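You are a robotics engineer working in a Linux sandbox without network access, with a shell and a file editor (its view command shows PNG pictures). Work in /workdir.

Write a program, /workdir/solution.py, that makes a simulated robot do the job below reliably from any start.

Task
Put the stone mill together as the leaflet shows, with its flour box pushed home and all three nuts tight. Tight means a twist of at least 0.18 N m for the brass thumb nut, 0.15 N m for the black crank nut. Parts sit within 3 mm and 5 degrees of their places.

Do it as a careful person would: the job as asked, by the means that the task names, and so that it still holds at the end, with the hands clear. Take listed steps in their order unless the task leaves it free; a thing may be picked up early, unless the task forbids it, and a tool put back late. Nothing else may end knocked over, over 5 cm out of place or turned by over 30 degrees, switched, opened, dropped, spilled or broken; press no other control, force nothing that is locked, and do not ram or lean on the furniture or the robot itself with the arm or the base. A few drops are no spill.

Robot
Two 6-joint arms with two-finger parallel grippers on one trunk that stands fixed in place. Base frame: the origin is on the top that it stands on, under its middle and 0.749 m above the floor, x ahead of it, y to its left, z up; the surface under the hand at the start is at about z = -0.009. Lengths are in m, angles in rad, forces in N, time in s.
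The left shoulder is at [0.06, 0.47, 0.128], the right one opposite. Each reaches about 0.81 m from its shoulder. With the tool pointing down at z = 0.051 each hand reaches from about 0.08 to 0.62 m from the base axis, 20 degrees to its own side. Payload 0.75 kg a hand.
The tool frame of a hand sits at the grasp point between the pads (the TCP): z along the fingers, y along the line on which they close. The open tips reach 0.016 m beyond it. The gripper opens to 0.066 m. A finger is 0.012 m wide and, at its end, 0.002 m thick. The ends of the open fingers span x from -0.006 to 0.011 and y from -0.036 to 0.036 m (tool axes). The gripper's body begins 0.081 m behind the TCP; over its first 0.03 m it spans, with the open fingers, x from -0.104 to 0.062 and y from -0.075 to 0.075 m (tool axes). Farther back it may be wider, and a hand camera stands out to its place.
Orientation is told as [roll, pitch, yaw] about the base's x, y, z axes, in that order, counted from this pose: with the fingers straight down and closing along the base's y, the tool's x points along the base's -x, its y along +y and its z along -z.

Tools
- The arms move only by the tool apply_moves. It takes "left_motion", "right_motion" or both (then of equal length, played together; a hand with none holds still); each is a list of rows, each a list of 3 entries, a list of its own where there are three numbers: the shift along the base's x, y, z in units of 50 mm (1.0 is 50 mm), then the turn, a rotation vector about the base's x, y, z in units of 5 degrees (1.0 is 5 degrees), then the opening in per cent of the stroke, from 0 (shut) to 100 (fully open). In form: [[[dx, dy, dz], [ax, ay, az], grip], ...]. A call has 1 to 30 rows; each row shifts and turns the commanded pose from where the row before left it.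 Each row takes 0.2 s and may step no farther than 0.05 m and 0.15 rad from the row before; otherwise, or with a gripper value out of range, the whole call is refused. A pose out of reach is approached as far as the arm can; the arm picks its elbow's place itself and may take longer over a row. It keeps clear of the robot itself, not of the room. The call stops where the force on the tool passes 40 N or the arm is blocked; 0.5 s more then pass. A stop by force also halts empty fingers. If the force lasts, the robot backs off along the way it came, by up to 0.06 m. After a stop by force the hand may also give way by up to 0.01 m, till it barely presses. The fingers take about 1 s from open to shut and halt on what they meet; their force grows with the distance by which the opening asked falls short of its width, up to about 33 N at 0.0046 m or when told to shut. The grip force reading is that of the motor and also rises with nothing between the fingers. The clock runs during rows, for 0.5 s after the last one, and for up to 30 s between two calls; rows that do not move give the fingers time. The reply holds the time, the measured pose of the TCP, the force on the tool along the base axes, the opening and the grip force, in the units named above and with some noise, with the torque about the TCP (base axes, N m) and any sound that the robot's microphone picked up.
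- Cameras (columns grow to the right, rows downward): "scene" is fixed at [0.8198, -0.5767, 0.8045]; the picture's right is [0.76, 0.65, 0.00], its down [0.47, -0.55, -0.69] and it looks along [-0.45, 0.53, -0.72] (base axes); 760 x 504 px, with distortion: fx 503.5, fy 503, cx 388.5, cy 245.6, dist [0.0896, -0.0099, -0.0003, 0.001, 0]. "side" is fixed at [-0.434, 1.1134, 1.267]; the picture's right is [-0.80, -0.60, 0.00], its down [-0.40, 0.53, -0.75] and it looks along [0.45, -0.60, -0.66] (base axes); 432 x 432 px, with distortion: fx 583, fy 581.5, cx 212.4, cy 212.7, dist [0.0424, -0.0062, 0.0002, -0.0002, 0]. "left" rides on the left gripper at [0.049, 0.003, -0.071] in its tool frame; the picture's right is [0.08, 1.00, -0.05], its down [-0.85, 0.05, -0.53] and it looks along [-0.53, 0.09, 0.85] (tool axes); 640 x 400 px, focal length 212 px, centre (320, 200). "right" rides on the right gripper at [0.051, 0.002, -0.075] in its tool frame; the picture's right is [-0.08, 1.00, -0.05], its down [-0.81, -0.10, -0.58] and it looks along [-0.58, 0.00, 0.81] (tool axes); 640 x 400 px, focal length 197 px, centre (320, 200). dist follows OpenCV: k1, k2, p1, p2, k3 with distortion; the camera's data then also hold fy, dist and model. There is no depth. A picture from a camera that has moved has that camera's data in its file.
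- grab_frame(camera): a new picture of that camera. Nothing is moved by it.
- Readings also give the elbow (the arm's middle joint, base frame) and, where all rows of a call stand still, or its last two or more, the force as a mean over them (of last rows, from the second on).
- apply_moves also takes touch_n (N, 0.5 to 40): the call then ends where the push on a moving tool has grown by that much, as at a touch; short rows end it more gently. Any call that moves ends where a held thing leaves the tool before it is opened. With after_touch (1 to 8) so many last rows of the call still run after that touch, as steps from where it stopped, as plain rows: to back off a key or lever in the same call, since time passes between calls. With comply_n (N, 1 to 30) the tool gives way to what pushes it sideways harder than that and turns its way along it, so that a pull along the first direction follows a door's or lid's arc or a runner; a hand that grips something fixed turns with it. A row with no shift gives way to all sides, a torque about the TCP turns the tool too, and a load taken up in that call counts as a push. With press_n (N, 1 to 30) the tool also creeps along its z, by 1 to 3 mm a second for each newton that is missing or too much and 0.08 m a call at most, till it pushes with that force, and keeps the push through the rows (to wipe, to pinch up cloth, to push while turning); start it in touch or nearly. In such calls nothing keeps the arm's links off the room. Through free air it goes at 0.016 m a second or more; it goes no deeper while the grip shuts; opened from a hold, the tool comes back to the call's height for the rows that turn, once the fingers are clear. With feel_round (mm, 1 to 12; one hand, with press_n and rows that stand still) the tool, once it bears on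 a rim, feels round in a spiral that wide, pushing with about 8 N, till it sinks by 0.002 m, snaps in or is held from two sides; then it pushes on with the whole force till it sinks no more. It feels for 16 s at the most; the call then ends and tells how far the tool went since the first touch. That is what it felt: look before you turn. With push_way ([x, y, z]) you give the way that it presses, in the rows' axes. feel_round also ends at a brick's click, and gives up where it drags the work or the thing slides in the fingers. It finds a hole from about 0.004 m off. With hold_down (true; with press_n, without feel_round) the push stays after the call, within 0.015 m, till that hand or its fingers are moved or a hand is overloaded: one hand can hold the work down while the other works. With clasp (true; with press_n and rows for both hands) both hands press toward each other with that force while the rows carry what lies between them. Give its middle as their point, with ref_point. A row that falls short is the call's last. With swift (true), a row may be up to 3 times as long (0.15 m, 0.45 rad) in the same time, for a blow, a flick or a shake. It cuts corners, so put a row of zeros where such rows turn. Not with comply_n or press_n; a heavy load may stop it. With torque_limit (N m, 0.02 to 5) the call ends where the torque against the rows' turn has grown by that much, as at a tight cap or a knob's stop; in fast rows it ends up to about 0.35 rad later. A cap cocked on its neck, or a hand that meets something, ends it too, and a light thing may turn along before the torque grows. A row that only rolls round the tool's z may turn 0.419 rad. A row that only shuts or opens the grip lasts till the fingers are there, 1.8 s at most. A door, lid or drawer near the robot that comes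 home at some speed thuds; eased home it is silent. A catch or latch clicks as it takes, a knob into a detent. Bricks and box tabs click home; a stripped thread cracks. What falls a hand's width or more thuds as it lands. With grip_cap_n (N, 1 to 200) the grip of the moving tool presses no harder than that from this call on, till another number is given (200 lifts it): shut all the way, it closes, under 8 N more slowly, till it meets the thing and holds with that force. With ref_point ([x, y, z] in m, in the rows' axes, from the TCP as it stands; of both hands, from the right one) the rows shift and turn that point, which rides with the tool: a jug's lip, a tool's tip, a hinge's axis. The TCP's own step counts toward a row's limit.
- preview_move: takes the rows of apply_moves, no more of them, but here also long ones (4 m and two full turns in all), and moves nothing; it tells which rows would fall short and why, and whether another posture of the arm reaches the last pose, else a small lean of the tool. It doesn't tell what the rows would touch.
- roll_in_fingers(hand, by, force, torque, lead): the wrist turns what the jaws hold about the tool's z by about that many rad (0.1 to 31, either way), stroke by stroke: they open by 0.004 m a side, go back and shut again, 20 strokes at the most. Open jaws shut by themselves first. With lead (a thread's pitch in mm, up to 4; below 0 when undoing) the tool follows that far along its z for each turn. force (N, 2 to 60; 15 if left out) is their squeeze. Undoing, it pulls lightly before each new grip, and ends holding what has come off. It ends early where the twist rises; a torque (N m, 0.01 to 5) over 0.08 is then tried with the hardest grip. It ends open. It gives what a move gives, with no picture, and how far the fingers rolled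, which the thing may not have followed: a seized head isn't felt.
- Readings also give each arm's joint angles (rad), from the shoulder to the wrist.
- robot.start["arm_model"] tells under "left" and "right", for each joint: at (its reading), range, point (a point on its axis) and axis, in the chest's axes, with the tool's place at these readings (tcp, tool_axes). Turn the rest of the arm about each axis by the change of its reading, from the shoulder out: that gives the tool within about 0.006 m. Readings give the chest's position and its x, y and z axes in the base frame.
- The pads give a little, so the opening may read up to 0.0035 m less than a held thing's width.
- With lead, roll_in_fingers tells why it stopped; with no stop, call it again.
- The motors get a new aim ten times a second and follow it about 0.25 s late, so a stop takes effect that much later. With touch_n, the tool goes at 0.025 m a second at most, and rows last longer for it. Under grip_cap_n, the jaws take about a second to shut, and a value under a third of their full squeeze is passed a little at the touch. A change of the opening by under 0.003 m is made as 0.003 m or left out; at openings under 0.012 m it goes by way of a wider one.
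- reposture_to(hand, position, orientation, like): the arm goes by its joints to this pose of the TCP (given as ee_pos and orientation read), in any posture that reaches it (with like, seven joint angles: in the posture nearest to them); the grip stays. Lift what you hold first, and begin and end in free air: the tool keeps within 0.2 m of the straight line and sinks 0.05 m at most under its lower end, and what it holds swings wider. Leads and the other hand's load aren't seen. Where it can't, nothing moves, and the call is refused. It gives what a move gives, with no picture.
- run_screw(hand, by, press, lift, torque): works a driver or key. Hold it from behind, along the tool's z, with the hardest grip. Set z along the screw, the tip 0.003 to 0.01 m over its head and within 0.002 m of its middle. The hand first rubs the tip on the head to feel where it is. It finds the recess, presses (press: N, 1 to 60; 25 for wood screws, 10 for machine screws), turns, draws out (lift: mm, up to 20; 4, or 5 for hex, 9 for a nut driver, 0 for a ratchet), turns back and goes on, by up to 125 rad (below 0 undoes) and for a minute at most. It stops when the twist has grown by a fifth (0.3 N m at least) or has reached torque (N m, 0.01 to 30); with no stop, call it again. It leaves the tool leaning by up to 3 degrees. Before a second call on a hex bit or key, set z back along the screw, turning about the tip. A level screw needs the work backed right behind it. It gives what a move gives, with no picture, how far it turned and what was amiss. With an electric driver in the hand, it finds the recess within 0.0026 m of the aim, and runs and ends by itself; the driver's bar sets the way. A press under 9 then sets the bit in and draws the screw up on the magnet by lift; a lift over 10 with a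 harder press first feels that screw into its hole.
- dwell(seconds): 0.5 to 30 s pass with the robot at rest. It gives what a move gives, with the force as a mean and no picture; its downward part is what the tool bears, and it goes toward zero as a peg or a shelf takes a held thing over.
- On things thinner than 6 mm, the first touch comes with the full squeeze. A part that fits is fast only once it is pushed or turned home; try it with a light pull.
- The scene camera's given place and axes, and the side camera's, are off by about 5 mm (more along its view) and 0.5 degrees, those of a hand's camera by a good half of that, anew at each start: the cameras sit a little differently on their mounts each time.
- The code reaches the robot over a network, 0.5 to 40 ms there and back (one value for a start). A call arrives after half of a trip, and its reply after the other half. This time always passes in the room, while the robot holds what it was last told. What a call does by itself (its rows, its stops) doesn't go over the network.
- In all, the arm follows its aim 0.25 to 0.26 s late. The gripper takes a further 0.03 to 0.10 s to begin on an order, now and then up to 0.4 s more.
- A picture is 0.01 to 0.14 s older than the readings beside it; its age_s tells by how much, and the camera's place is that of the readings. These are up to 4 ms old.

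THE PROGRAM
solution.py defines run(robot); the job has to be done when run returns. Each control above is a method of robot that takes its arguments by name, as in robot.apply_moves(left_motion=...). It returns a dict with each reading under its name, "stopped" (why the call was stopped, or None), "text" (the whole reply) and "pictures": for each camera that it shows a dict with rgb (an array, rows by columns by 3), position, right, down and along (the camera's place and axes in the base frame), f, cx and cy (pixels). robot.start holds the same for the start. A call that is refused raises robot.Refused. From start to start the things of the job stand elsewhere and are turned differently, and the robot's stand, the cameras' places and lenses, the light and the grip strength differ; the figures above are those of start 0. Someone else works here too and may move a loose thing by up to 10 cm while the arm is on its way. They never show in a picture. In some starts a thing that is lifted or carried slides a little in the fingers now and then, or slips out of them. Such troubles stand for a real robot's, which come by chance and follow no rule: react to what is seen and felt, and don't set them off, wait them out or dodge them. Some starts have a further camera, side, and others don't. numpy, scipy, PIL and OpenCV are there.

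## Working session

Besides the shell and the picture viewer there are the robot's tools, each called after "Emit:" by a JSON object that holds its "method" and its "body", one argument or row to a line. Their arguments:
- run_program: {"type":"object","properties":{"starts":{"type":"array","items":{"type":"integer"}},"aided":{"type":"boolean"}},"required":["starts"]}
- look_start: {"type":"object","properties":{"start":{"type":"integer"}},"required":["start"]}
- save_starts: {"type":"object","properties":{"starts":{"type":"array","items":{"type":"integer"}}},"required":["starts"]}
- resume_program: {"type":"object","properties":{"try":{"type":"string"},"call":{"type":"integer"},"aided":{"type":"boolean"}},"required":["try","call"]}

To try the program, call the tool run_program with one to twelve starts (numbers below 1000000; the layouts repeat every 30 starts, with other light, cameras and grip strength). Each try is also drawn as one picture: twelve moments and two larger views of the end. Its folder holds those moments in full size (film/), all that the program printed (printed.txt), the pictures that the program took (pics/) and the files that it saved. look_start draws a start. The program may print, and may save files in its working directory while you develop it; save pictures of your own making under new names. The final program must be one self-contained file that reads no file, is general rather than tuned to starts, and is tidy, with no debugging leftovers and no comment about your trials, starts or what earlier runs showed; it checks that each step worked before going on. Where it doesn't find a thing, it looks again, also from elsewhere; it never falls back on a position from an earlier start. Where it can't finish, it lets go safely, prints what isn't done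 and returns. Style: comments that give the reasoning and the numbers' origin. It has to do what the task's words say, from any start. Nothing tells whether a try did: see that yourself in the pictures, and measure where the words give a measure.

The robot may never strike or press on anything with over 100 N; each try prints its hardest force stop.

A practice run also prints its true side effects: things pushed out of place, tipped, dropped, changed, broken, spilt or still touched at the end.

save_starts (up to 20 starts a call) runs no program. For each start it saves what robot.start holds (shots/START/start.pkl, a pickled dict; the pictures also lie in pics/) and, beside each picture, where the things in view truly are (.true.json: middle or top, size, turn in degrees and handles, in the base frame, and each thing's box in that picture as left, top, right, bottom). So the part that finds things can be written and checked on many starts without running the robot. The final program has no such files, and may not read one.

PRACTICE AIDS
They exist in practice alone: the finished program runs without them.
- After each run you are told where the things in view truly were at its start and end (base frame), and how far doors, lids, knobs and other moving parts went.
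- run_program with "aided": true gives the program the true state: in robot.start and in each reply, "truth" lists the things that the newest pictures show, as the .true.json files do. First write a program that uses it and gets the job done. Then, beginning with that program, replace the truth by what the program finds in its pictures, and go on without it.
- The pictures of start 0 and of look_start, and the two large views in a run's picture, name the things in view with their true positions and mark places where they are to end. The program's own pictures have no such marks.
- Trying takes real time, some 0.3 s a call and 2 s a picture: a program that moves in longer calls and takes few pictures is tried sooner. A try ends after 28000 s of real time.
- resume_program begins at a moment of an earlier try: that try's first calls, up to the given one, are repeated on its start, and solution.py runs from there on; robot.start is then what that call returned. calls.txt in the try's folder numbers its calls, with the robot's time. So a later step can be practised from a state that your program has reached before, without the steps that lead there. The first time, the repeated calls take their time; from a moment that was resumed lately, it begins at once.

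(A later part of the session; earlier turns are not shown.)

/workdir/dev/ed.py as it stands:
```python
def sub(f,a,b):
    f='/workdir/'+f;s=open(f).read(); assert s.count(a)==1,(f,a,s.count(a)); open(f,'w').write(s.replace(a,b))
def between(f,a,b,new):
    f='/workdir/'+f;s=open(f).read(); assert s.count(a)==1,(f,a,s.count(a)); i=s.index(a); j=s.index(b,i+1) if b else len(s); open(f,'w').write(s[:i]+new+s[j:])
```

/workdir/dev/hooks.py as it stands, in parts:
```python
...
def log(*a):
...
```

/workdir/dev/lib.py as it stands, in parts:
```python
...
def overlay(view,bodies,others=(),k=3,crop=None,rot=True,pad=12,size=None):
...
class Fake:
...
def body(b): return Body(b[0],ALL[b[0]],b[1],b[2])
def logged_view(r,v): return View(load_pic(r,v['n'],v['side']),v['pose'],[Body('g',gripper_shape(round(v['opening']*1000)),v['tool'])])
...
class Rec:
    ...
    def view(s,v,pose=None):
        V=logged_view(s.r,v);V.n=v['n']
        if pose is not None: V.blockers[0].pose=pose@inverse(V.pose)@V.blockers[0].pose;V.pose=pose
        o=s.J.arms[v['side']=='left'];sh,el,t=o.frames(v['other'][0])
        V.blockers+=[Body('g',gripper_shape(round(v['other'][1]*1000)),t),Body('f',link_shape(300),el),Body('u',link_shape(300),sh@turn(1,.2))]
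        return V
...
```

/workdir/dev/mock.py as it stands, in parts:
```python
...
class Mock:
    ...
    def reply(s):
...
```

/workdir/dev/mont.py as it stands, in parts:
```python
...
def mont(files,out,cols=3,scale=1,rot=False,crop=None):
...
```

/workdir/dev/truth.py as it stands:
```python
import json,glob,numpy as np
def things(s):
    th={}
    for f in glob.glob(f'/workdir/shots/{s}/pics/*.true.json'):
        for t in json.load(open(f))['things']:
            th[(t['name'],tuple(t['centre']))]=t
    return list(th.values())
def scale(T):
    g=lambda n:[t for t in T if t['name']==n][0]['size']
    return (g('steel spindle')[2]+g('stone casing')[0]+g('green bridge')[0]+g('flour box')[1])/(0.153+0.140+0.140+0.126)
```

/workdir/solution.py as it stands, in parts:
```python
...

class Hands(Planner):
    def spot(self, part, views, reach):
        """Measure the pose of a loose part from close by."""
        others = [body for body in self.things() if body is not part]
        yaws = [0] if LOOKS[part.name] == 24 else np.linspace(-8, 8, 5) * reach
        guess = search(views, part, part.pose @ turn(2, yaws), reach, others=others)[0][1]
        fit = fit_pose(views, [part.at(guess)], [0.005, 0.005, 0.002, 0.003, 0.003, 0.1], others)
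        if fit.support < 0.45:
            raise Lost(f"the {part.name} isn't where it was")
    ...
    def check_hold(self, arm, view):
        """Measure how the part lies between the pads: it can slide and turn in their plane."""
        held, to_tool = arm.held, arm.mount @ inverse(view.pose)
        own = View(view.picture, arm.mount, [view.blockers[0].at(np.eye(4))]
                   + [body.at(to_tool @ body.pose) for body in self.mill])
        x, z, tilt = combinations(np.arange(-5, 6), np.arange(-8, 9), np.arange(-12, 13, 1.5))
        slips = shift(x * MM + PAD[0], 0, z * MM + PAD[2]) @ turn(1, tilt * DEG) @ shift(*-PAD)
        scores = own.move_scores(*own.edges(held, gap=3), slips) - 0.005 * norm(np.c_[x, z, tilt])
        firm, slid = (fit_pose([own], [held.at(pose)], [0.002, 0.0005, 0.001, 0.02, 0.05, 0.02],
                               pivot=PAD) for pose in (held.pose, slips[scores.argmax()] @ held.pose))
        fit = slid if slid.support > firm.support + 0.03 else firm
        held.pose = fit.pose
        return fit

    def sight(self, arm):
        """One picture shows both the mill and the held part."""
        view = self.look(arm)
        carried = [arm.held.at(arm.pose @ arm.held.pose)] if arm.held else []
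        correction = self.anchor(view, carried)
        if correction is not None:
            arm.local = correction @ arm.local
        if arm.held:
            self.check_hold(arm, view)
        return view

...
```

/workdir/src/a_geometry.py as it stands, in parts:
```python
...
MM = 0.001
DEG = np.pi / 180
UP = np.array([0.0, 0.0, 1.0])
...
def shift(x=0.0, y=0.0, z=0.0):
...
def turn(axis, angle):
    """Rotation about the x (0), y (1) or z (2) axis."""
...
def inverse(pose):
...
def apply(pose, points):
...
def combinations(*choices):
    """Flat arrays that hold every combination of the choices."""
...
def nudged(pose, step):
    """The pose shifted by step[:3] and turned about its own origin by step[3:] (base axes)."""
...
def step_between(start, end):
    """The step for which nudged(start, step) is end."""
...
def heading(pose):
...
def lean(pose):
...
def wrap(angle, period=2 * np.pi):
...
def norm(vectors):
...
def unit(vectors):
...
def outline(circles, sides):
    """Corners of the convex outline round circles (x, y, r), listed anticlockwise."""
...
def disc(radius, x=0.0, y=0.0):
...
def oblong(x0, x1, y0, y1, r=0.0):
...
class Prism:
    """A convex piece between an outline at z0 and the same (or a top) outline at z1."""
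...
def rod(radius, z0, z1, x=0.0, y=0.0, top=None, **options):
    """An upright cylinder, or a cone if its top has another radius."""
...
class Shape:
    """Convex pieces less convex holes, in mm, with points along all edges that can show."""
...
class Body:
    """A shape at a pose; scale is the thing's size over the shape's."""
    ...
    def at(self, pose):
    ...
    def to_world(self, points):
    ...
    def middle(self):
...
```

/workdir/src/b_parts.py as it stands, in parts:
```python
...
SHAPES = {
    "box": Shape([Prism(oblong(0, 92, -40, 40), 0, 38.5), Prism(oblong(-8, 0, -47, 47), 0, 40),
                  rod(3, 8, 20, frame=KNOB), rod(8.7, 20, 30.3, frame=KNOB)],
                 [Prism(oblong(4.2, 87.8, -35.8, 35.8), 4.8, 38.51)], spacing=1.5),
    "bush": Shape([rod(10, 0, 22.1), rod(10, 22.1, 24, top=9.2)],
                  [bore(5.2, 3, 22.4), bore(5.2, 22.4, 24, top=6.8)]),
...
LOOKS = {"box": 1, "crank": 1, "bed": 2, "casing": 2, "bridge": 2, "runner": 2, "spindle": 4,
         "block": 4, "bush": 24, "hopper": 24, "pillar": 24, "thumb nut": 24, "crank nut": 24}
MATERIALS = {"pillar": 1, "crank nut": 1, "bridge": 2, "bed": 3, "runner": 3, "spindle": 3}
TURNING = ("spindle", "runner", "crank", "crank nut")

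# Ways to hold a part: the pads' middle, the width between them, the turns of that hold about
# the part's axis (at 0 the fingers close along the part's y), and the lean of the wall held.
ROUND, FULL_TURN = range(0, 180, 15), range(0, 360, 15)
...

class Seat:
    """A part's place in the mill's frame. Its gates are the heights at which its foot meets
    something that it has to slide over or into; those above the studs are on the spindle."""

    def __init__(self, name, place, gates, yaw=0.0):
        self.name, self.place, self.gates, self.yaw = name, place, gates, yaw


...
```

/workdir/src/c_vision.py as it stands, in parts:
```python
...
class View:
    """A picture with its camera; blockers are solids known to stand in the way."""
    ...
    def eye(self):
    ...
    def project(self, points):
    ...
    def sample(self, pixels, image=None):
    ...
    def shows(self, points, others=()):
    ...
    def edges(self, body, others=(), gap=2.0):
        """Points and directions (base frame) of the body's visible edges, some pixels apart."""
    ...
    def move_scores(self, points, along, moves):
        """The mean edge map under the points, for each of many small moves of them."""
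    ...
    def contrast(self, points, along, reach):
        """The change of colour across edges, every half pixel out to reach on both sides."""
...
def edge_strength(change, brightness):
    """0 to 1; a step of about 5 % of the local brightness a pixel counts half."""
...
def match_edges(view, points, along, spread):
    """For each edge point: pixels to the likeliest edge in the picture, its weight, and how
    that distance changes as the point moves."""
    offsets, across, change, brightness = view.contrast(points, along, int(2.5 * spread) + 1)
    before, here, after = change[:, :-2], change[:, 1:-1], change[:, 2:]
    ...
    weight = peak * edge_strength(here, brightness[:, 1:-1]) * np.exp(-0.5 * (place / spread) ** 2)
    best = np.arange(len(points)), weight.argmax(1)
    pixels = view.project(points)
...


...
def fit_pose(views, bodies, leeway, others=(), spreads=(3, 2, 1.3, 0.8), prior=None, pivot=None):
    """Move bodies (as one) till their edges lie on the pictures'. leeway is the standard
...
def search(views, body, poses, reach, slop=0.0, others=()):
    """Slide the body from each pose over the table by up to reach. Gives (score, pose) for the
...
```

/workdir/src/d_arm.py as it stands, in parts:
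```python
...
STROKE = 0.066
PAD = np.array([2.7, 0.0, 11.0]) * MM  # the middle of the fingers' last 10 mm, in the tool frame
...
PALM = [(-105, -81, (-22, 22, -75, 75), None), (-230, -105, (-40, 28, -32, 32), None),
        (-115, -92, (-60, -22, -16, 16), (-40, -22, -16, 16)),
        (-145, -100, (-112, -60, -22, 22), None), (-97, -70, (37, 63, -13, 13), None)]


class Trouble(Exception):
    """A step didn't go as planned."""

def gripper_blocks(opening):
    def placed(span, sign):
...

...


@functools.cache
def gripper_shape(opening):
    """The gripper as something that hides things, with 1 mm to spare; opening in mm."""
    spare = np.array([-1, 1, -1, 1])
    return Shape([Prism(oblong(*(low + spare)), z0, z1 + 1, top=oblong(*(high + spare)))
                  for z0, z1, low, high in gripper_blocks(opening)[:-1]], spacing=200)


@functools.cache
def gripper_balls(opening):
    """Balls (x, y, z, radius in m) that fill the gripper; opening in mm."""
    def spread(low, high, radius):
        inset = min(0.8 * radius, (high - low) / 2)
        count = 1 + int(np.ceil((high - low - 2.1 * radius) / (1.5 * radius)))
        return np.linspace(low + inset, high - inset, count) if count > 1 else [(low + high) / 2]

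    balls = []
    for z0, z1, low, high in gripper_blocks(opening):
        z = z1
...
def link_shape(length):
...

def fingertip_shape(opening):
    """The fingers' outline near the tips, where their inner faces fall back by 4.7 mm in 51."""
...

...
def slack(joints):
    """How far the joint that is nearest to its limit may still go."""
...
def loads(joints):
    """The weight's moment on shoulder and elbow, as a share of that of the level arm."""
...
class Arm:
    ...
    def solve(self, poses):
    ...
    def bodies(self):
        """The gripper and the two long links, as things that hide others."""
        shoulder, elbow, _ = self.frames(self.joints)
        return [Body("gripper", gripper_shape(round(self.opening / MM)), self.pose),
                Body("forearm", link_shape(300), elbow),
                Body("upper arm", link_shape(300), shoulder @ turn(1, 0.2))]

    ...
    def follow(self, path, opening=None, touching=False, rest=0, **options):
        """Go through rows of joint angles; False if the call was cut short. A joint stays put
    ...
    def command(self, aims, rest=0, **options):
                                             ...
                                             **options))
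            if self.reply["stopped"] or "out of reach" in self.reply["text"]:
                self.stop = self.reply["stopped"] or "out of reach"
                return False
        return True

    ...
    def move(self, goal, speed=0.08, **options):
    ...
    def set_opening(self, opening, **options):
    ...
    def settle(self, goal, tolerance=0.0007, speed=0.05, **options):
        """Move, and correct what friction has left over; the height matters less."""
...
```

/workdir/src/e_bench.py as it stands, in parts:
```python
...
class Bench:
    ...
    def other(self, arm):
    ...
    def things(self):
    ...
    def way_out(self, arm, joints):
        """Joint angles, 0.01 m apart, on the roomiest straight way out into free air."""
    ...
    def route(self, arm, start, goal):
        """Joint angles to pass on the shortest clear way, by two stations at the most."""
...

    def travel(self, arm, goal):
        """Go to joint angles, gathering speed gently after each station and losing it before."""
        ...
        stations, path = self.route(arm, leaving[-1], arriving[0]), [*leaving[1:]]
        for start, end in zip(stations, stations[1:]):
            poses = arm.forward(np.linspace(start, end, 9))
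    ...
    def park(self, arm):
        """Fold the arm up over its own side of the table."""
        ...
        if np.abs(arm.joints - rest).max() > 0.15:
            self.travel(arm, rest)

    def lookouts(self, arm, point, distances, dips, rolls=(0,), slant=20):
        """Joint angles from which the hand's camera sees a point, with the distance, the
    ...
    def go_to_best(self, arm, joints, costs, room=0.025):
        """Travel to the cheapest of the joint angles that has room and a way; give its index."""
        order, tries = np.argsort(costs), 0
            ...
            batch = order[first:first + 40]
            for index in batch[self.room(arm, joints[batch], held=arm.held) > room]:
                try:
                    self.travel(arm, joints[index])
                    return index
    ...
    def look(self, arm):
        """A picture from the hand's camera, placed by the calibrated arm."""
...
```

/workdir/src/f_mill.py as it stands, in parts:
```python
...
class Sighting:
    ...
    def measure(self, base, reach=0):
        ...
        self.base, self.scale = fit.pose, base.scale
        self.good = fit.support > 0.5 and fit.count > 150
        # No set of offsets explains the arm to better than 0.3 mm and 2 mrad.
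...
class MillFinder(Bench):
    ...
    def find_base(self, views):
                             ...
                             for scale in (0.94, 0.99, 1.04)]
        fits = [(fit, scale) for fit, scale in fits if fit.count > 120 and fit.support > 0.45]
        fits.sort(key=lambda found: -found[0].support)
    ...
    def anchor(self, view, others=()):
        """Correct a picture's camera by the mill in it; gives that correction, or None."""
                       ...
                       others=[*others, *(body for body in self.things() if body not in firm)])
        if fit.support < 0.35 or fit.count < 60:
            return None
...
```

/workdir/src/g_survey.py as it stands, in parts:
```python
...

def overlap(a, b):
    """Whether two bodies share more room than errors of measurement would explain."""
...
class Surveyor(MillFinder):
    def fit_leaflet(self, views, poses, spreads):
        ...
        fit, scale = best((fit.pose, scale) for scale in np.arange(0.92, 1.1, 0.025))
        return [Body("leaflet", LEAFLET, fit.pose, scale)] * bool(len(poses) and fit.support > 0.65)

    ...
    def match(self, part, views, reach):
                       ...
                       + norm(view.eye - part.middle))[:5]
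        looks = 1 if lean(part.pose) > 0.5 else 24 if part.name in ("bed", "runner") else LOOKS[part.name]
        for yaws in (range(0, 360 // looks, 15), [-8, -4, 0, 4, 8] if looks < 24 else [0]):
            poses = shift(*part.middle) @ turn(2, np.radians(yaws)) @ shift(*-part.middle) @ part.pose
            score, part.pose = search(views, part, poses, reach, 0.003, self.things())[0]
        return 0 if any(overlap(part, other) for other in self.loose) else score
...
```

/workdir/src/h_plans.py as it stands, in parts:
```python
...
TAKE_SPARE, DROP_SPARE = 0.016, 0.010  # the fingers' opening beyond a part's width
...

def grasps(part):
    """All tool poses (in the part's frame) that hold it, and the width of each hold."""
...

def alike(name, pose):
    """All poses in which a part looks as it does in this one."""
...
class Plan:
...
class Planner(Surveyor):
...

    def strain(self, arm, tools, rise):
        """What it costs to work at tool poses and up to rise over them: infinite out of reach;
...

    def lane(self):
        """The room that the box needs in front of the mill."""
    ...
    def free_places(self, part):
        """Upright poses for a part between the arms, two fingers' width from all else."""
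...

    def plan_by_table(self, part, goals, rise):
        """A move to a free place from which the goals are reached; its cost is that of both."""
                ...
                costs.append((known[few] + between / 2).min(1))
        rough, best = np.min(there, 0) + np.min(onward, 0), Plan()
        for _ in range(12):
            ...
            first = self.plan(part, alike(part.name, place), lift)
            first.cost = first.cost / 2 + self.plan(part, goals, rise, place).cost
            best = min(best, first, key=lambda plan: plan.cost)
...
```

```bash
cd /workdir/dev && python - <<'E'
from ed import *
between('src/b_parts.py','# Ways to hold a part','class Seat','''class Hold:
    """A way to hold a part: the pads' middle, the width between them, the turns of all that
    about the part's axis (at 0 the fingers close along the part's y), the leans of the wall
    held, and what it costs where the part hangs less steadily from it."""

    def __init__(self, point, width, turns=range(0, 180, 15), slants=(0,), cost=0.0):
        self.point, self.width, self.turns, self.slants, self.cost = point, width, turns, slants, cost


HOLDS = {
    "box": [Hold((0, 1.9, 33), 12.2, [90]), Hold((0, -89.9, 32), 4.2, [90], cost=2),
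            *(Hold((x, y, 32), 4.2, [0], cost=1) for x in (30, 50) for y in (-37.9, 37.9))],
    "knob": [Hold((-25, 0, 22), 17.4, [0], range(-45, 46, 15))],
    "bush": [Hold((0, 0, 19), 20)],
    "bed": [Hold((0, 0, 9), 58)],
    "spindle": [Hold((0, 0, 115), 9.8)],
    "runner": [Hold((0, 0, 11), 58)],
    "casing": [Hold((0, 36.45, 39), 6.7, [90, 270]), Hold((51, 0, 30), 24, [90, 270], cost=1),
               Hold((0, 36.45, 39), 6.7, [65, 115, 245, 295], cost=0.3)],
    "hopper": [Hold((0, 38.4, 33), 4.6, range(0, 360, 15), [-6]),
               Hold((0, 38.9, 39), 5, range(0, 360, 15), [-6], cost=0.5)],
    "pillar": [Hold((0, 0, 35), 20)],
    "bridge": [Hold((0, 0, 7), 28, [90]), Hold((28, 0, 7), 25.8, [90, 270], cost=3)],
    "thumb nut": [Hold((0, 0, 10), 26)],
    "crank": [Hold((28, 0, 7.5), 22, [0])],
    "crank nut": [Hold((0, 0, 11), 25)],
}


''')
sub('src/b_parts.py','"crank nut")\n\nclass Hold','"crank nut")\n\n\nclass Hold')
between('src/h_plans.py','def grasps(part):','def alike','''@functools.cache
def grasps(name, scale):
    """All tool poses (in the part's frame) that hold it, with each one's width and cost."""
    poses, widths, costs = [], [], []
    for hold in HOLDS[name]:
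        about, slant, flip, tilt = np.radians(combinations(hold.turns, hold.slants, [0, 180],
                                                           range(-70, 71, 10)))
        fingers = fingertip_shape(hold.width * scale).points[::6] * MM
        for pose in (turn(2, about) @ shift(*np.multiply(hold.point, scale * MM)) @ turn(0, slant)
                     @ turn(2, flip) @ turn(1, np.pi + tilt) @ shift(*-PAD)):
            # Leaning fingers must not cut into a curved wall by more than the pads give.
            part = Body(name, SHAPES.get(name, SHAPES["box"]), np.eye(4), scale)
            if part.distance(apply(pose, fingers)).min() > -0.0017:
                poses.append(pose), widths.append(hold.width * scale * MM), costs.append(hold.cost)
    return np.array(poses), np.array(widths), np.array(costs)


''')
between('src/h_plans.py','    def strain(self','    def lane(self)','''    def strain(self, arm, tools, way):
        """What it costs to work at tool poses and along a way from them: infinite out of reach;
        high for a leaning tool, a joint near its limit, or a long reach (a soft, sticky arm)."""
        joints = arm.solve(tools)
        least = np.minimum(slack(joints), slack(arm.solve(shift(*way) @ tools)))
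        cost = (np.pi - lean(tools)) ** 2 + 2 * loads(joints)[0] + 2 * np.exp(-np.abs(least) / 0.12)
        return np.where(least > 0.03, cost, np.inf)

    def effort(self, arm, tools, openings, way, ignore, alone=True):
        """The strain, and more where the open gripper has little room beside other things."""
        cost = self.strain(arm, tools, way)
        openings = np.broadcast_to(np.minimum(openings, STROKE), cost.shape)
        for opening, gone in itertools.product(np.unique(openings), np.arange(0.003, norm(way), 0.03)):
            chosen = np.isfinite(cost) & (openings == opening)
            if chosen.any():
                poses, back = np.unique(tools[chosen].round(5), axis=0, return_inverse=True)
                room = self.room(arm, arm.solve(shift(*gone * unit(way)) @ poses), opening,
                                 ignore=ignore, floor=0.003, alone=alone)[back.ravel()]
                cost[chosen] += np.where(room > 0.002, 2 * np.exp(-np.abs(room) / 0.005), np.inf)
        return cost

    def lift_way(self, part):
        """The spindle has to come out of its block first."""
        return UP * (0.06 if part.name == "spindle" else 0.045)

    def plan(self, part, goals, way, now=None, holds=None):
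        """The cheapest way to bring a part (from the pose now) to one of the goals in one move."""
        holds, widths, extra = grasps(holds or part.name, part.scale)
        now, best = part.pose if now is None else now, Plan()
        for arm in self.arms:
            take = self.effort(arm, now @ holds, widths + TAKE_SPARE, self.lift_way(part), [part])
            able = np.flatnonzero(np.isfinite(take))
            if len(able):
                cost = (extra + take / 2)[able] + self.effort(arm, goals[:, None] @ holds[able],
                                                              widths[able] + DROP_SPARE, way, [part])
                goal, k = np.unravel_index(cost.argmin(), cost.shape)
                if cost.min() < best.cost:
                    best = Plan(cost.min(), arm, holds[able[k]], widths[able[k]], goals[goal])
        return best

''')
between('src/h_plans.py','    def plan_by_table','        rough, best =','''    def plan_by_table(self, part, goals, way):
        """A move to a free place from which the goals are reached; its cost is that of both."""
        holds, widths, extra = grasps(part.name, part.scale)
        places, lift = self.free_places(part), self.lift_way(part)
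        there, onward = [], []
        for arm in self.arms:
            take = self.effort(arm, part.pose @ holds, widths + TAKE_SPARE, lift, [part])
            put = self.effort(arm, goals[:, None] @ holds, widths + DROP_SPARE, way, [part]).min(0)
            for costs, known in ((there, take / 2), (onward, extra + put)):
                few = np.argsort(known)[:40]
                between = self.strain(arm, places[:, None] @ holds[few], lift)
                costs.append((known[few] + between / 2).min(1))
''')
sub('src/h_plans.py','self.plan(part, goals, rise, place)','self.plan(part, goals, way, place)')
# arm: drops, camera block
sub('src/d_arm.py','''def gripper_blocks(opening):''','''class Dropped(Trouble):
    """A part has slipped out of the fingers."""


def gripper_blocks(opening):''')
sub('src/d_arm.py','''            if self.reply["stopped"] or "out of reach" in self.reply["text"]:
                self.stop = self.reply["stopped"] or "out of reach"
                return False
''','''            stop = self.reply["stopped"] or ("out of reach" in self.reply["text"]) * "out of reach"
            self.stop = stop or self.stop
            if self.held and self.opening < 0.0012:  # the thinnest wall reads 0.0025 m
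                name, self.held = self.held.name, None
                raise Dropped(f"the {name} slipped out of the fingers")
            if stop:
                return False
''')
sub('src/d_arm.py','''        """The gripper and the two long links, as things that hide others."""''','''        """The gripper, its camera and the two long links, as things in the way."""''')
sub('src/d_arm.py','''                Body("forearm", link_shape(300), elbow),
                Body("upper arm", link_shape(300), shoulder @ turn(1, 0.2))]''','''                Body("camera", CAMERA, self.pose), Body("forearm", LINK, elbow),
                Body("upper arm", LINK, shoulder @ turn(1, 0.2))]''')
between('src/d_arm.py','@functools.cache\ndef link_shape','def fingertip_shape','')
sub('src/d_arm.py','''(37, 63, -13, 13), None)]
''','''(37, 63, -13, 13), None)]
CAMERA = Shape([Prism(oblong(*PALM[-1][2]), *PALM[-1][:2])], spacing=400)
LINK = Shape([rod(45, -30, 330, sides=8)], spacing=400)
''')
E
sed -i 's/link_shape(300)/LINK/g' lib.py
cat > ../src/i_hands.py <<'E'


# ======================================================================================
# Taking, carrying and setting down
# ======================================================================================

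class Hands(Planner):
    def others(self, part):
        return [body for body in self.things() if body is not part]

    def turn_to_holes(self, stone, views):
        """A stone is speckled all over, but its two small holes are evenly dark."""
        angles = np.arange(0, 360, 3) * DEG
        radius = abs(stone.shape.holes[1].middle[1])
        spots = np.c_[outline(disc(1.8, 0, radius), 8), np.full(8, stone.shape.high[2] - 0.5)]
        points = stone.to_world(apply(turn(2, angles), spots)).reshape(-1, 3)
        darkness = 0
        for view in views:
            bright = view.sample(view.project(points)).mean(1).reshape(-1, 8)
            bright = bright.mean(1) + bright.std(1)
            shown = view.shows(points, self.others(stone)).reshape(-1, 8).all(1)
            darkness += (shown * (1 - bright / np.median(bright))).reshape(2, -1).sum(0)
        stone.pose = stone.pose @ turn(2, angles[np.argmax(darkness)])

    def spot(self, part, views, reach):
        """Measure the pose of a part from close by; False if it isn't there."""
        others, guesses = self.others(part), [part.pose]
        yaws = (np.arange(0, 90, 15) * DEG if part.name == "spindle" and lean(part.pose) < 0.5
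                else np.linspace(-8, 8, 5) * reach)
        guesses += [pose for _, pose in search(views, part, spun(part, yaws), reach, others=others)[:4]]
        tilt = 0.03 if part.name == "spindle" or part.pose[2, 3] > self.table + 0.03 else 0.003
        leeway = [0.005, 0.005, 0.002, tilt, tilt, 0.1]
        fits = [fit_pose(views, [part.at(guess)], leeway, others) for guess in guesses]
        fit = max(fits, key=lambda fit: fit.support + 0.02 * (fit is fits[0]))
        if fit.support < (0.42 if reach > 0.005 else 0.3):
            return False
        part.pose = fit.pose
        if part.name in STONES and reach > 0.005:
            self.turn_to_holes(part, views)
            part.pose = fit_pose(views, [part], leeway, others, (1.5, 0.8)).pose
        return True

    def look_at(self, arm, point, count=2, distances=(0.13, 0.15, 0.18), dips=(20, 35, 50)):
        """Close pictures of a point, from well apart."""
        joints, distance, dip, bearing, _ = self.lookouts(arm, point, distances, dips,
                                                          range(-90, 91, 30), 10)
        views, costs = [], 15 * distance + np.abs(dip - np.radians(dips).mean())
        for _ in range(count):
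            chosen = self.go_to_best(arm, joints, costs + 0.3 * norm(joints - arm.joints))
            costs = costs + 2 * np.cos(bearing - bearing[chosen]) ** 2
            views.append(self.look(arm))
        return views

    def grip(self, part, plan):
        """Come down on a part, looking twice on the way, and close the fingers on it."""
        arm, expected = plan.arm, part.pose
        self.park(self.other(arm))
        arm.local = np.eye(4)
        self.travel(arm, arm.solve(shift(*self.lift_way(part)) @ part.pose @ plan.grasp),
                    plan.width + TAKE_SPARE)
        for reach, height in ((0.015, 0.022), (0.003, 0.016)):
            if not self.spot(part, [self.look(arm)], reach):
                raise Moved(part)
            if LOOKS[part.name] == 24:
                part.pose = part.pose @ turn(2, heading(inverse(part.pose) @ expected))
            if norm(step_between(expected, part.pose) / ([0.015] * 3 + [0.15] * 3)) > 1:
                raise Trouble(f"the {part.name} lies otherwise than planned")
            arm.settle(shift(z=height) @ part.pose @ plan.grasp, 0.002 if reach > 0.005 else 0.0012)
        arm.settle(shift(z=0.003) @ part.pose @ plan.grasp, 0.002, 0.03)
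        arm.settle(part.pose @ plan.grasp, 0.0012, 0.02)
        arm.set_opening(0)
        if abs(arm.opening + 0.0015 - plan.width) > 0.003 + 0.03 * plan.width or arm.opening < 0.0015:
            arm.set_opening(plan.width + TAKE_SPARE)
            raise Moved(part)
        # The pads have pushed the part into their middle and square to themselves.
        slip = step_between(np.eye(4), inverse(arm.pose) @ part.pose @ plan.grasp)
        self.loose.remove(part)
        arm.held = part.at(nudged(np.eye(4), slip * [1, 0, 1, 0, 1, 0]) @ inverse(plan.grasp))

    def take(self, part, plan):
        arm = plan.arm
        self.grip(part, plan)
        arm.move(shift(*self.lift_way(part)) @ arm.pose, 0.06)
        self.check_hold(arm, self.look(arm))

    def check_hold(self, arm, view):
        """Measure how the part lies between the pads: it can slide and turn in their plane."""
        held, to_tool = arm.held, arm.mount @ inverse(view.pose)
        own = View(view.picture, arm.mount, [view.blockers[0].at(np.eye(4))]
                   + [body.at(to_tool @ body.pose) for body in self.mill])
        x, z, tilt = combinations(np.arange(-5, 6), np.arange(-8, 9), np.arange(-12, 13, 1.5))
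        slips = shift(x * MM + PAD[0], 0, z * MM + PAD[2]) @ turn(1, tilt * DEG) @ shift(*-PAD)
        scores = own.move_scores(*own.edges(held, gap=3), slips) - 0.005 * norm(np.c_[x, z, tilt])
        firm, slid = (fit_pose([own], [held.at(pose)], [0.002, 0.0005, 0.001, 0.02, 0.05, 0.02],
                               pivot=PAD) for pose in (held.pose, slips[scores.argmax()] @ held.pose))
        fit = slid if slid.support > firm.support + 0.03 else firm
        held.pose = fit.pose
        return fit

    def sight(self, arm):
        """One picture shows both the mill and the held part."""
        view = self.look(arm)
        carried = [arm.held.at(arm.pose @ arm.held.pose)] if arm.held else []
        correction = self.anchor(view, carried)
        if correction is not None:
            arm.local = correction @ arm.local
        if arm.held:
            self.check_hold(arm, view)
        return view

    def let_go(self, arm, rise=0.04):
        """Open the fingers a little and draw them up; the part counts as loose again."""
        part = arm.held.at(arm.pose @ arm.held.pose)
        arm.set_opening(arm.opening + 0.0015 + DROP_SPARE)
        arm.held = None
        self.loose.append(part)
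        arm.move(shift(z=rise) @ arm.pose, 0.06)
        return part

    def set_down(self, arm, goal):
        self.travel(arm, arm.solve(shift(z=0.04) @ goal @ inverse(arm.held.pose)))
        self.check_hold(arm, self.look(arm))
        for height, speed in ((0.007, 0.05), (-0.002, 0.015)):
            arm.move(shift(z=height) @ goal @ inverse(arm.held.pose), speed, touching=height < 0)
        part = self.let_go(arm)
        part.pose = shift(*part.pose[:2, 3], goal[2, 3]) @ turn(2, heading(part.pose))
E
python - <<'E'
from ed import *
sub('src/i_hands.py','class Hands(Planner):','''class Moved(Trouble):
    """A part isn't where it was seen last."""

    def __init__(self, part):
        super().__init__(f"the {part.name} isn't where it was")
        self.part = part


class Hands(Planner):''')
sub('src/b_parts.py','TURNING = (','STONES = ("bed", "runner")\nTURNING = (')
sub('src/g_survey.py','def overlap(a, b):','''def spun(body, yaws):
    """Its poses when turned about the vertical through its middle."""
    return shift(*body.middle) @ turn(2, yaws) @ shift(*-body.middle) @ body.pose


def overlap(a, b):''')
sub('src/g_survey.py','''            poses = shift(*part.middle) @ turn(2, np.radians(yaws)) @ shift(*-part.middle) @ part.pose
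            score, part.pose = search(views, part, poses, reach, 0.003, self.things())[0]''','''            score, part.pose = search(views, part, spun(part, np.radians(yaws)), reach, 0.003,
                                      self.things())[0]''')
sub('src/g_survey.py','in ("bed", "runner") else','in STONES else')
between('src/e_bench.py','    def travel(self, arm, goal):','        for start, end in zip(stations','''    def travel(self, arm, goal, opening=None):
        """Go to joint angles, gathering speed gently after each station and losing it before.
        The fingers go to a new opening only in free air."""
        leaving = self.way_out(arm, arm.joints)
        if opening is not None and abs(min(opening, STROKE) - arm.opening) > 0.002:
            arm.follow(leaving[1:])
            arm.set_opening(opening)
            leaving = self.way_out(arm, arm.joints)
        arriving = self.way_out(arm, goal)[::-1]
        stations, path = self.route(arm, leaving[-1], arriving[0]), [*leaving[1:]]
''')
sub('src/e_bench.py','''            self.travel(arm, rest)''','''            self.travel(arm, rest, None if arm.held else STROKE)''')
sub('src/e_bench.py','''        """Travel to the cheapest of the joint angles that has room and a way; give its index."""''','''        """Take the open hand to the cheapest joint angles with room and a way; give their index."""''')
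sub('src/e_bench.py','self.room(arm, joints[batch], held=arm.held) > room','self.room(arm, joints[batch], STROKE) > room')
sub('src/e_bench.py','self.travel(arm, joints[index])','self.travel(arm, joints[index], STROKE)')
E
cat > /tmp/a.py <<'E'
import sys;sys.path.insert(0,'/workdir/dev')
from lib import *
for r in sorted(glob.glob('/workdir/runs/018_*'))+['/workdir/runs/013_start2','/workdir/runs/013_start9']:
    Vs,_=pickle.load(open(r+'/log.pkl','rb'));J=Hands(Fake(2))
    for name in STONES:
        C=[v for v in Vs if any(b[0]==name and norm(b[1][:3,3]-v['tool'][:3,3])<.075 for b in v['loose'])]
        if not C: continue
        v=C[0];J.loose=[body(b) for b in v['loose']];J.mill=[body(b) for b in v['mill']];J.table=J.mill[0].pose[2,3];p=[b for b in J.loose if b.name==name][0];P=p.pose;V=logged_view(r,v);o=[]
        for y in (0,40,77,130):
            p.pose=shift(.005,-.004)@P@turn(2,y*DEG);ok=J.spot(p,[V],.015);o.append('%s %.1f'%(ok,wrap(heading(p.pose)-heading(P),np.pi)/DEG))
        print(r[-10:],name,*o)
E
python /tmp/a.py
```

```text
18_start15 bed True 0.4 False 40.0 True 0.4 True 0.4
18_start15 runner True -2.3 False 40.0 False 77.0 False -50.0
018_start2 bed True -1.0 True -1.0 True -0.9 True -1.2
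018_start2 runner True -0.4 True -0.7 True -0.6 True -0.6
018_start5 bed True 0.0 True 0.1 True 0.3 True -0.0
018_start5 runner True -0.5 True -0.4 True -0.4 True -0.3
018_start9 bed True 0.8 True 0.7 True 0.7 True 0.8
018_start9 runner True -0.2 True -0.1 True -0.2 True -0.1
013_start2 bed True -0.6 True -0.6 True -0.6 True -0.6
013_start9 bed True 0.8 True 0.7 True 0.8 True 0.9
```

```bash
cd /workdir/dev && python - <<'E'
from ed import *
between('src/i_hands.py','''        if fit.support < (0.42 if''','    def look_at','''        if part.name in STONES and reach > 0.005:
            fit = fit_pose(views, [self.turned_to_holes(part.at(fit.pose), views, others)], leeway,
                           others, (2, 1.3, 0.8))
        if fit.support > (0.36 if reach > 0.005 else 0.28):
            part.pose = fit.pose
            return fit

''')
sub('src/i_hands.py','def turn_to_holes(self, stone, views):','def turned_to_holes(self, stone, views, others):')
sub('src/i_hands.py','view.shows(points, self.others(stone))','view.shows(points, others)')
sub('src/i_hands.py','        stone.pose = stone.pose @ turn(2, angles[np.argmax(darkness)])','        return stone.at(stone.pose @ turn(2, angles[np.argmax(darkness)]))')
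sub('src/i_hands.py',"False if it isn't there","None if it isn't there")
E
sed -i "s/'%s %.1f'%(ok,/'%.2f %.1f'%(ok.support if ok else 0,/" /tmp/a.py; python /tmp/a.py | head -4; cat /workdir/runs/018_*/out.log | grep " spot " | sed -E 's/.*spot (.*) sup ([0-9.]+).*/\1 \2/' | sort | awk '{v=$NF; $NF=""; a[$0]=a[$0]" "v} END{for(k in a) print k, a[k]}'
```

```text
18_start15 bed 0.57 0.3 0.44 8.2 0.56 0.7 0.56 0.7
18_start15 runner 0.48 -2.5 0.00 40.0 0.00 77.0 0.00 -50.0
018_start2 bed 0.68 -0.6 0.69 -1.2 0.70 -0.9 0.70 -1.0
018_start2 runner 0.73 -0.4 0.73 -0.5 0.73 -0.6 0.73 -0.5
pillar   0.70 0.73 0.75 0.75 0.76 0.76 0.78 0.79 0.81 0.82 0.84 0.85
casing   0.81 0.82 0.82 0.82 0.83 0.83
bush   0.61 0.63 0.65 0.68 0.72 0.75 0.75 0.78
bridge   0.72 0.75 0.75 0.77 0.80 0.86
runner   0.71 0.71 0.71 0.74 0.75 0.78
bed   0.56 0.57 0.69 0.70 0.70 0.71 0.75 0.76
spindle   0.51 0.59 0.72 0.72 0.73 0.74 0.75 0.81
hopper   0.78 0.79 0.79 0.81 0.88 0.91
```

```bash
cd /workdir/dev && cat > /tmp/b.py <<'E'
import sys;sys.path.insert(0,'/workdir/dev')
from lib import *
I=[]
for r in ['/workdir/runs/018_start15']:
    Vs,_=pickle.load(open(r+'/log.pkl','rb'));J=Hands(Fake(2))
    for name in STONES:
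        C=[v for v in Vs if any(b[0]==name and norm(b[1][:3,3]-v['tool'][:3,3])<.075 for b in v['loose'])]
        v=C[0];J.loose=[body(b) for b in v['loose']];J.mill=[body(b) for b in v['mill']];J.table=J.mill[0].pose[2,3];p=[b for b in J.loose if b.name==name][0];P=p.pose;V=logged_view(r,v);o=[]
        p.pose=shift(.005,-.004)@P@turn(2,40*DEG);S=search([V],p,[p.pose,P],.015,others=J.others(p));print([(round(s,2),step_between(P,q)[:2]*1000) for s,q in S])
        I.append(overlay(V,[p.at(S[1][1])],crop='auto',size=500,pad=40))
mont(I,'/workdir/view/a.png',2)
E
python /tmp/b.py
```

```text
[(np.float64(0.56), array([-4.,  1.])), (np.float64(0.49), array([-2., -1.]))]
[(np.float64(0.54), array([-6.,  5.])), (np.float64(0.52), array([-9.,  7.]))]
```

View /workdir/view/a.png

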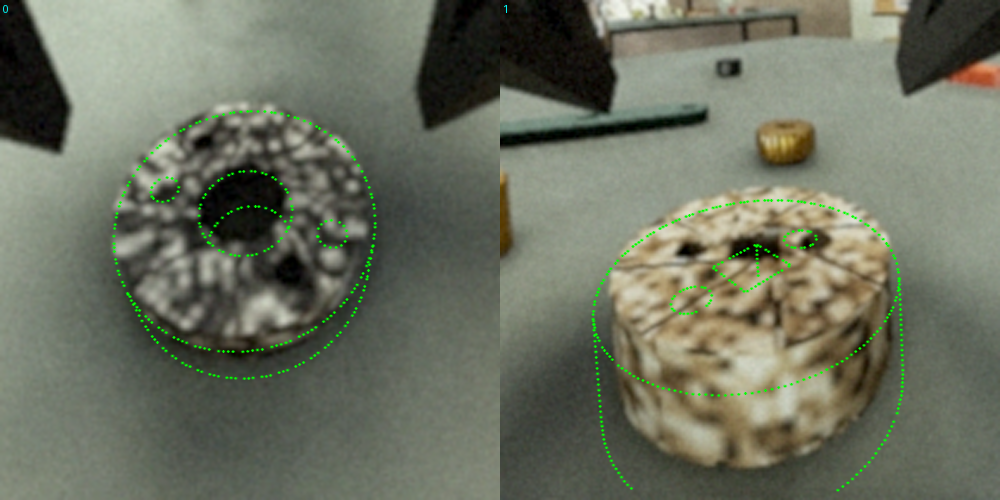

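```bash
cd /workdir/dev && cat > spottest.py <<'E'
from lib import *
import lib
rng=np.random.default_rng(0);res={}
for r in sys.argv[1:]:
    Vs,_=pickle.load(open(r+'/log.pkl','rb'));J=Hands(Fake(2));done=set()
    for i,v in enumerate(Vs[:-1]):
        for k,b in enumerate(v['loose']):
            if b[0] in('block','leaflet') or len(Vs[i+1]['loose'])!=len(v['loose']) or np.allclose(Vs[i+1]['loose'][k][1],b[1]) or (b[0],len(v['loose'])) in done or i<20: continue
            done.add((b[0],len(v['loose'])));P=Vs[i+1]['loose'][k][1]
            J.loose=[body(b) for b in v['loose']];J.mill=[body(b) for b in v['mill']];J.table=J.mill[0].pose[2,3];p=J.loose[k];V=logged_view(r,v)
            for t in range(6):
                p.pose=P;p.pose=shift(*rng.uniform(-.007,.007,2),rng.uniform(-.001,.001))@spun(p,rng.uniform(-1,1)*(1.5 if p.name in STONES+('spindle',) else .05))
                f=J.spot(p,[V],.015);e=norm((p.middle-p.at(P).middle)[:2])*1000;y=abs(wrap(heading(p.pose)-heading(P),2*np.pi/LOOKS[p.name]))/DEG*(LOOKS[p.name]<24)
                res.setdefault(p.name,[]).append((f.support if f else 0,e,y))
for k,v in res.items():
    v=np.array(v);print(k,len(v),'sup',np.percentile(v[:,0],[0,50]),'err',np.percentile(v[:,1],[50,80,100]),'yaw',np.percentile(v[:,2],[50,80,100]))
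E
R="/workdir/runs/018_start15 /workdir/runs/018_start2 /workdir/runs/018_start5 /workdir/runs/018_start9"; python spottest.py $R
python - <<'E'
from ed import *
between('src/c_vision.py','    offsets, across, change, brightness = view.contrast','    best = np.arange','''    offsets, across, change, brightness = view.contrast(points, along, int(2.5 * spread) + 4)
    before, here, after = change[:, 6:-8], change[:, 7:-7], change[:, 8:-6]
    # Sharpened pictures ring beside a strong edge; such side peaks aren't edges.
    strongest = ndimage.maximum_filter1d(change, 9, axis=1)[:, 7:-7]
    peak = (here >= before) & (here > after) & (here > 0.45 * strongest)
    place = offsets[7:-7] + 0.25 * (before - after) / np.minimum(before + after - 2 * here, -1e-6)
    # A true edge has a calm side; a stone's speckles have none.
    unrest = ndimage.uniform_filter1d(change, 7, axis=1)
    clear = (here - 1.2 * np.minimum(unrest[:, :-14], unrest[:, 14:])).clip(0)
    weight = peak * edge_strength(clear, brightness[:, 7:-7]) * np.exp(-0.5 * (place / spread) ** 2)
''')
E
echo; python spottest.py $R
```

```text
bush 24 sup [0.63 0.69] err [0.18 0.28 0.47] yaw [0. 0. 0.]
bed 24 sup [0.56 0.7 ] err [0.01 0.03 0.13] yaw [0.06 0.13 0.26]
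spindle 24 sup [0.53 0.74] err [0.51 0.89 2.26] yaw [ 1.65  4.13 15.2 ]
runner 18 sup [0.4  0.73] err [0.04 0.05 7.57] yaw [ 0.1   0.16 12.62]
casing 18 sup [0.81 0.82] err [0.01 0.03 0.08] yaw [0.   0.01 0.02]
hopper 18 sup [0.78 0.82] err [0.01 0.01 0.02] yaw [0. 0. 0.]
pillar 36 sup [0.73 0.77] err [0.11 0.33 0.55] yaw [0. 0. 0.]
bridge 18 sup [0.73 0.77] err [0.04 0.08 0.72] yaw [0.01 0.09 0.11]

bush 24 sup [0.51 0.64] err [0.27 0.45 0.76] yaw [0. 0. 0.]
bed 24 sup [0.46 0.66] err [0.04 0.17 0.92] yaw [0.09 0.19 0.55]
spindle 24 sup [0.49 0.7 ] err [0.33 0.66 2.08] yaw [ 1.05  3.49 15.24]
runner 18 sup [0.  0.7] err [0.04 0.09 9.02] yaw [ 0.1   0.24 53.09]
casing 18 sup [0.78 0.8 ] err [0.02 0.03 0.06] yaw [0.01 0.01 0.02]
hopper 18 sup [0.75 0.79] err [0.01 0.02 0.02] yaw [0. 0. 0.]
pillar 36 sup [0.7  0.75] err [0.12 0.22 0.62] yaw [0. 0. 0.]
bridge 18 sup [0.71 0.74] err [0.03 0.07 0.78] yaw [0.02 0.07 0.1 ]
```

```bash
cd /workdir/dev && python - <<'E'
from ed import *
sub('src/i_hands.py','''        tilt = 0.03 if''','''        if part.name in STONES:  # their speckles mislead that search
            guesses += [*shift(*combinations(*[np.linspace(-0.5, 0.5, 5) * reach] * 2)) @ part.pose]
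        tilt = 0.03 if''')
sub('src/i_hands.py','(0.36 if reach > 0.005 else 0.28)','(0.33 if reach > 0.005 else 0.25)')
sub('src/f_mill.py','fit.support > 0.5 and fit.count > 150','fit.support > 0.46 and fit.count > 150')
sub('src/f_mill.py','fit.count > 120 and fit.support > 0.45','fit.count > 120 and fit.support > 0.38')
sub('src/f_mill.py','fit.support < 0.35 or','fit.support < 0.3 or')
sub('src/g_survey.py','fit.support > 0.65','fit.support > 0.55')
E
python spottest.py /workdir/runs/018_start15 /workdir/runs/018_start2 /workdir/runs/018_start5 /workdir/runs/018_start9 | grep -E "bed|runner"; cat x_one.py; grep -hE "spindle \[|DONE" /workdir/runs/018_start{2,5,9}/out.log | cut -c1-190 | head -32
```

```text
bed 24 sup [0.47 0.66] err [0.04 0.17 0.81] yaw [0.07 0.17 0.41]
runner 18 sup [0.65 0.7 ] err [0.04 0.08 0.11] yaw [0.16 0.29 0.4 ]
def main(tap):
    J = begin(Fitter, tap)
    for seat in SEATS[1:10]:
        rise = (J.top_gate(seat) - seat.place[2]) * MM * J.scale + HOVER
        G = alike(seat.name, J.in_mill(seat.place, seat.yaw))
        plan, part = min([(J.plan(b, G, rise), b) for b in J.loose if b.name == seat.name], key=lambda p: p[0].cost); arm = plan.arm
        log('=====', seat.name, plan.cost, arm.side, lean(plan.grasp) / DEG)
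        J.take(part, plan)
        J.put_on(seat, plan)
        p = J.let_go(arm, plan.width, 0.04); J.mill.append(p.at(plan.goal))
        V = J.inspect(arm, J.mill[-1].middle)
        if J.fitted('spindle'): J.measure_spindle(V)
        p = J.mill[-1]; f = fit_pose(V, [p], [.002] * 3 + [.03] * 3, J.mill[:-1]); log('DONE', seat.name, '%.2f' % f.support, in_mill(J, f.pose), true_in_mill(J, seat.name))
        for v in V: note(v, J.mill[1:], 'done', J.mill[:1])
        save_state(J, seat.name)
def run(robot): dev_run(robot, main)
[133 311s] DONE bush 0.74 [  0.1   0.2  53.3  -0.5   0.3 -60. ] [([3.0, 1.8, 54.6], -61, 0)]
[170 366s] DONE bed 0.71 [ 0.2 -0.4 65.5  0.1 -0.1 -0.4] [([3.0, 0.8, 67.0], -89, 0)]
[206 418s]   spindle [  0.1   0.1  57.1   0.1  -0.1 179.6] [(np.float64(0.66), 180), (np.float64(0.66), 178), (np.float64(0.66), -178), (np.float64(0.66), 178), (np.float64(0.58), -158), (np
[206 418s] DONE spindle 0.67 [  0.1   0.2  56.9   0.   -0.  179.6] [([3.0, 1.8, 57.7], -180, 0)]
[262 494s]   spindle [  0.    0.2  56.7   0.2  -0.1 178.9] [(np.float64(0.65), 179), (np.float64(0.64), 177), (np.float64(0.64), -177), (np.float64(0.62), 175), (np.float64(0.65), -177), (np
[262 494s] DONE runner 0.67 [  0.4   1.   81.6   0.1   0.  179.4] [([3.1, 2.9, 82.5], -180, 0)]
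[298 554s]   spindle [   0.     0.3   56.3    0.6   -0.3 -179.9] [(np.float64(0.77), -180), (np.float64(0.74), 175), (np.float64(0.74), -176), (np.float64(0.71), 147), (np.float64(0.71), -16
[298 554s] DONE casing 0.85 [-0.  -0.6 65.5 -0.2 -0.1 -0.2] [([3.0, 0.8, 67.0], -89, 0)]
[333 603s]   spindle [   0.1    0.2   55.8    0.1    0.1 -178.2] [(np.float64(0.69), -178), (np.float64(0.69), 167), (np.float64(0.68), -169), (np.float64(0.65), 153), (np.float64(0.68), -15
[333 603s] DONE hopper 0.75 [  0.8   0.6 102.    0.5   0.1 -75. ] [([4.1, 1.8, 104.2], -78, 0)]
[373 667s]   spindle [  0.1   0.2  55.8   0.1  -0.1 179.2] [(np.float64(0.69), 179), (np.float64(0.69), 177), (np.float64(0.7), -180), (np.float64(0.67), 173), (np.float64(0.62), -148), (np.
[373 667s] DONE pillar 0.68 [  -0.3  -55.5  109.3   -0.2    1.  -135. ] [([3.0, -55.0, 110.4], -137, 0)]
[417 725s]   spindle [  0.1   0.2  56.2  -0.2   0.1 179.6] [(np.float64(0.64), 180), (np.float64(0.64), 175), (np.float64(0.62), -177), (np.float64(0.58), 154), (np.float64(0.59), -172), (np
[417 725s] DONE pillar 0.67 [ -0.4  55.2 109.5  -0.7   0.5 119.6] [([3.0, -55.0, 110.4], -137, 0), ([2.1, 57.7, 110.4], 119, 0)]
[486 802s]   spindle [   0.2    0.2   56.     0.     0.6 -177.7] [(np.float64(0.64), -178), (np.float64(0.64), 175), (np.float64(0.63), -171), (np.float64(0.56), 157), (np.float64(0.61), -15
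[486 802s] DONE bridge 0.73 [  -0.3    0.6  153.6   -0.9    0.3 -179.8] [([3.0, 1.8, 154.9], 91, 1)]
[129 294s] DONE bush 0.72 [  -0.1   -0.    53.5   -0.8   -0.5 -165. ] [([2.5, -2.1, 55.0], -165, 0)]
[165 349s] DONE bed 0.71 [ -0.1  -0.4  65.5   0.    0.3 179.4] [([2.4, -3.1, 67.5], 89, 0)]
[204 407s]   spindle [ 0.3  0.1 57.2  0.1  0.2 90.2] [(np.float64(0.69), 90), (np.float64(0.67), 89), (np.float64(0.68), 91), (np.float64(0.65), 86), (np.float64(0.6), 120), (np.float64(0.61
[204 407s] DONE spindle 0.68 [ 0.7  0.3 57.1 -0.1  0.1 90.2] [([3.6, -2.2, 58.1], 89, 0)]
[252 470s]   spindle [ 0.2  0.2 56.4 -0.1  0.7 92. ] [(np.float64(0.76), 92), (np.float64(0.75), 90), (np.float64(0.76), 95), (np.float64(0.72), 85), (np.float64(0.71), 107), (np.float64(0.6
[252 470s] DONE runner 0.75 [   0.6    1.1   81.8    0.2   -0.1 -180. ] [([3.7, -1.2, 83.1], -179, 0)]
[291 539s]   spindle [ 0.2 -0.  59.1 -0.1  1.1 71.2] [(np.float64(0.29), 75), (np.float64(0.32), 71), (np.float64(0.27), 100), (np.float64(0.28), 62), (np.float64(0.25), 124), (np.float64(0.
[291 539s] DONE casing 0.24 [  -0.5   -0.4   66.2    0.7   -0.1 -179.6] [([3.5, -3.2, 155.9], 90, 1)]
[327 600s]   spindle [ 0.1 -0.1 55.9 -0.2  0.9 90.8] [(np.float64(0.62), 80), (np.float64(0.59), 56), (np.float64(0.66), 91), (np.float64(0.59), 42), (np.float64(0.66), 95), (np.float64(0.62
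[327 600s] DONE hopper 0.83 [  0.2  -0.1 102.   -0.    0.1 104.5] [([3.6, -2.2, 103.9], 109, 0)]
[371 658s]   spindle [-0.1  0.1 56.2  0.2  1.7 91.6] [(np.float64(0.67), 92), (np.float64(0.66), 90), (np.float64(0.68), 92), (np.float64(0.63), 76), (np.float64(0.68), 93), (np.float64(0.6)
[371 658s] DONE pillar 0.77 [  0.1 -55.7 108.4  -0.6   0.3   0. ] [([3.4, -57.6, 111.2], -1, 0)]
[403 704s]   spindle [-0.1  0.1 56.2  0.   0.8 91.1] [(np.float64(0.68), 91), (np.float64(0.68), 82), (np.float64(0.64), 102), (np.float64(0.62), 63), (np.float64(0.65), 120), (np.float64(0.
[403 704s] DONE pillar 0.78 [  0.4  56.3 108.4  -0.6  -0.3  29.8] [([2.8, 54.4, 111.2], 31, 0), ([3.4, -57.6, 111.2], -1, 0)]
[459 765s]   spindle [-0.1  0.2 55.4  0.1  0.3 87.4] [(np.float64(0.59), 87), (np.float64(0.58), 84), (np.float64(0.56), 94), (np.float64(0.56), 80), (np.float64(0.53), 98), (np.float64(0.47
[459 765s] DONE bridge 0.38 [ -0.2   2.1 158.    1.1   2.2 178.7] [([4.6, -2.3, 155.9], 91, 8)]
```

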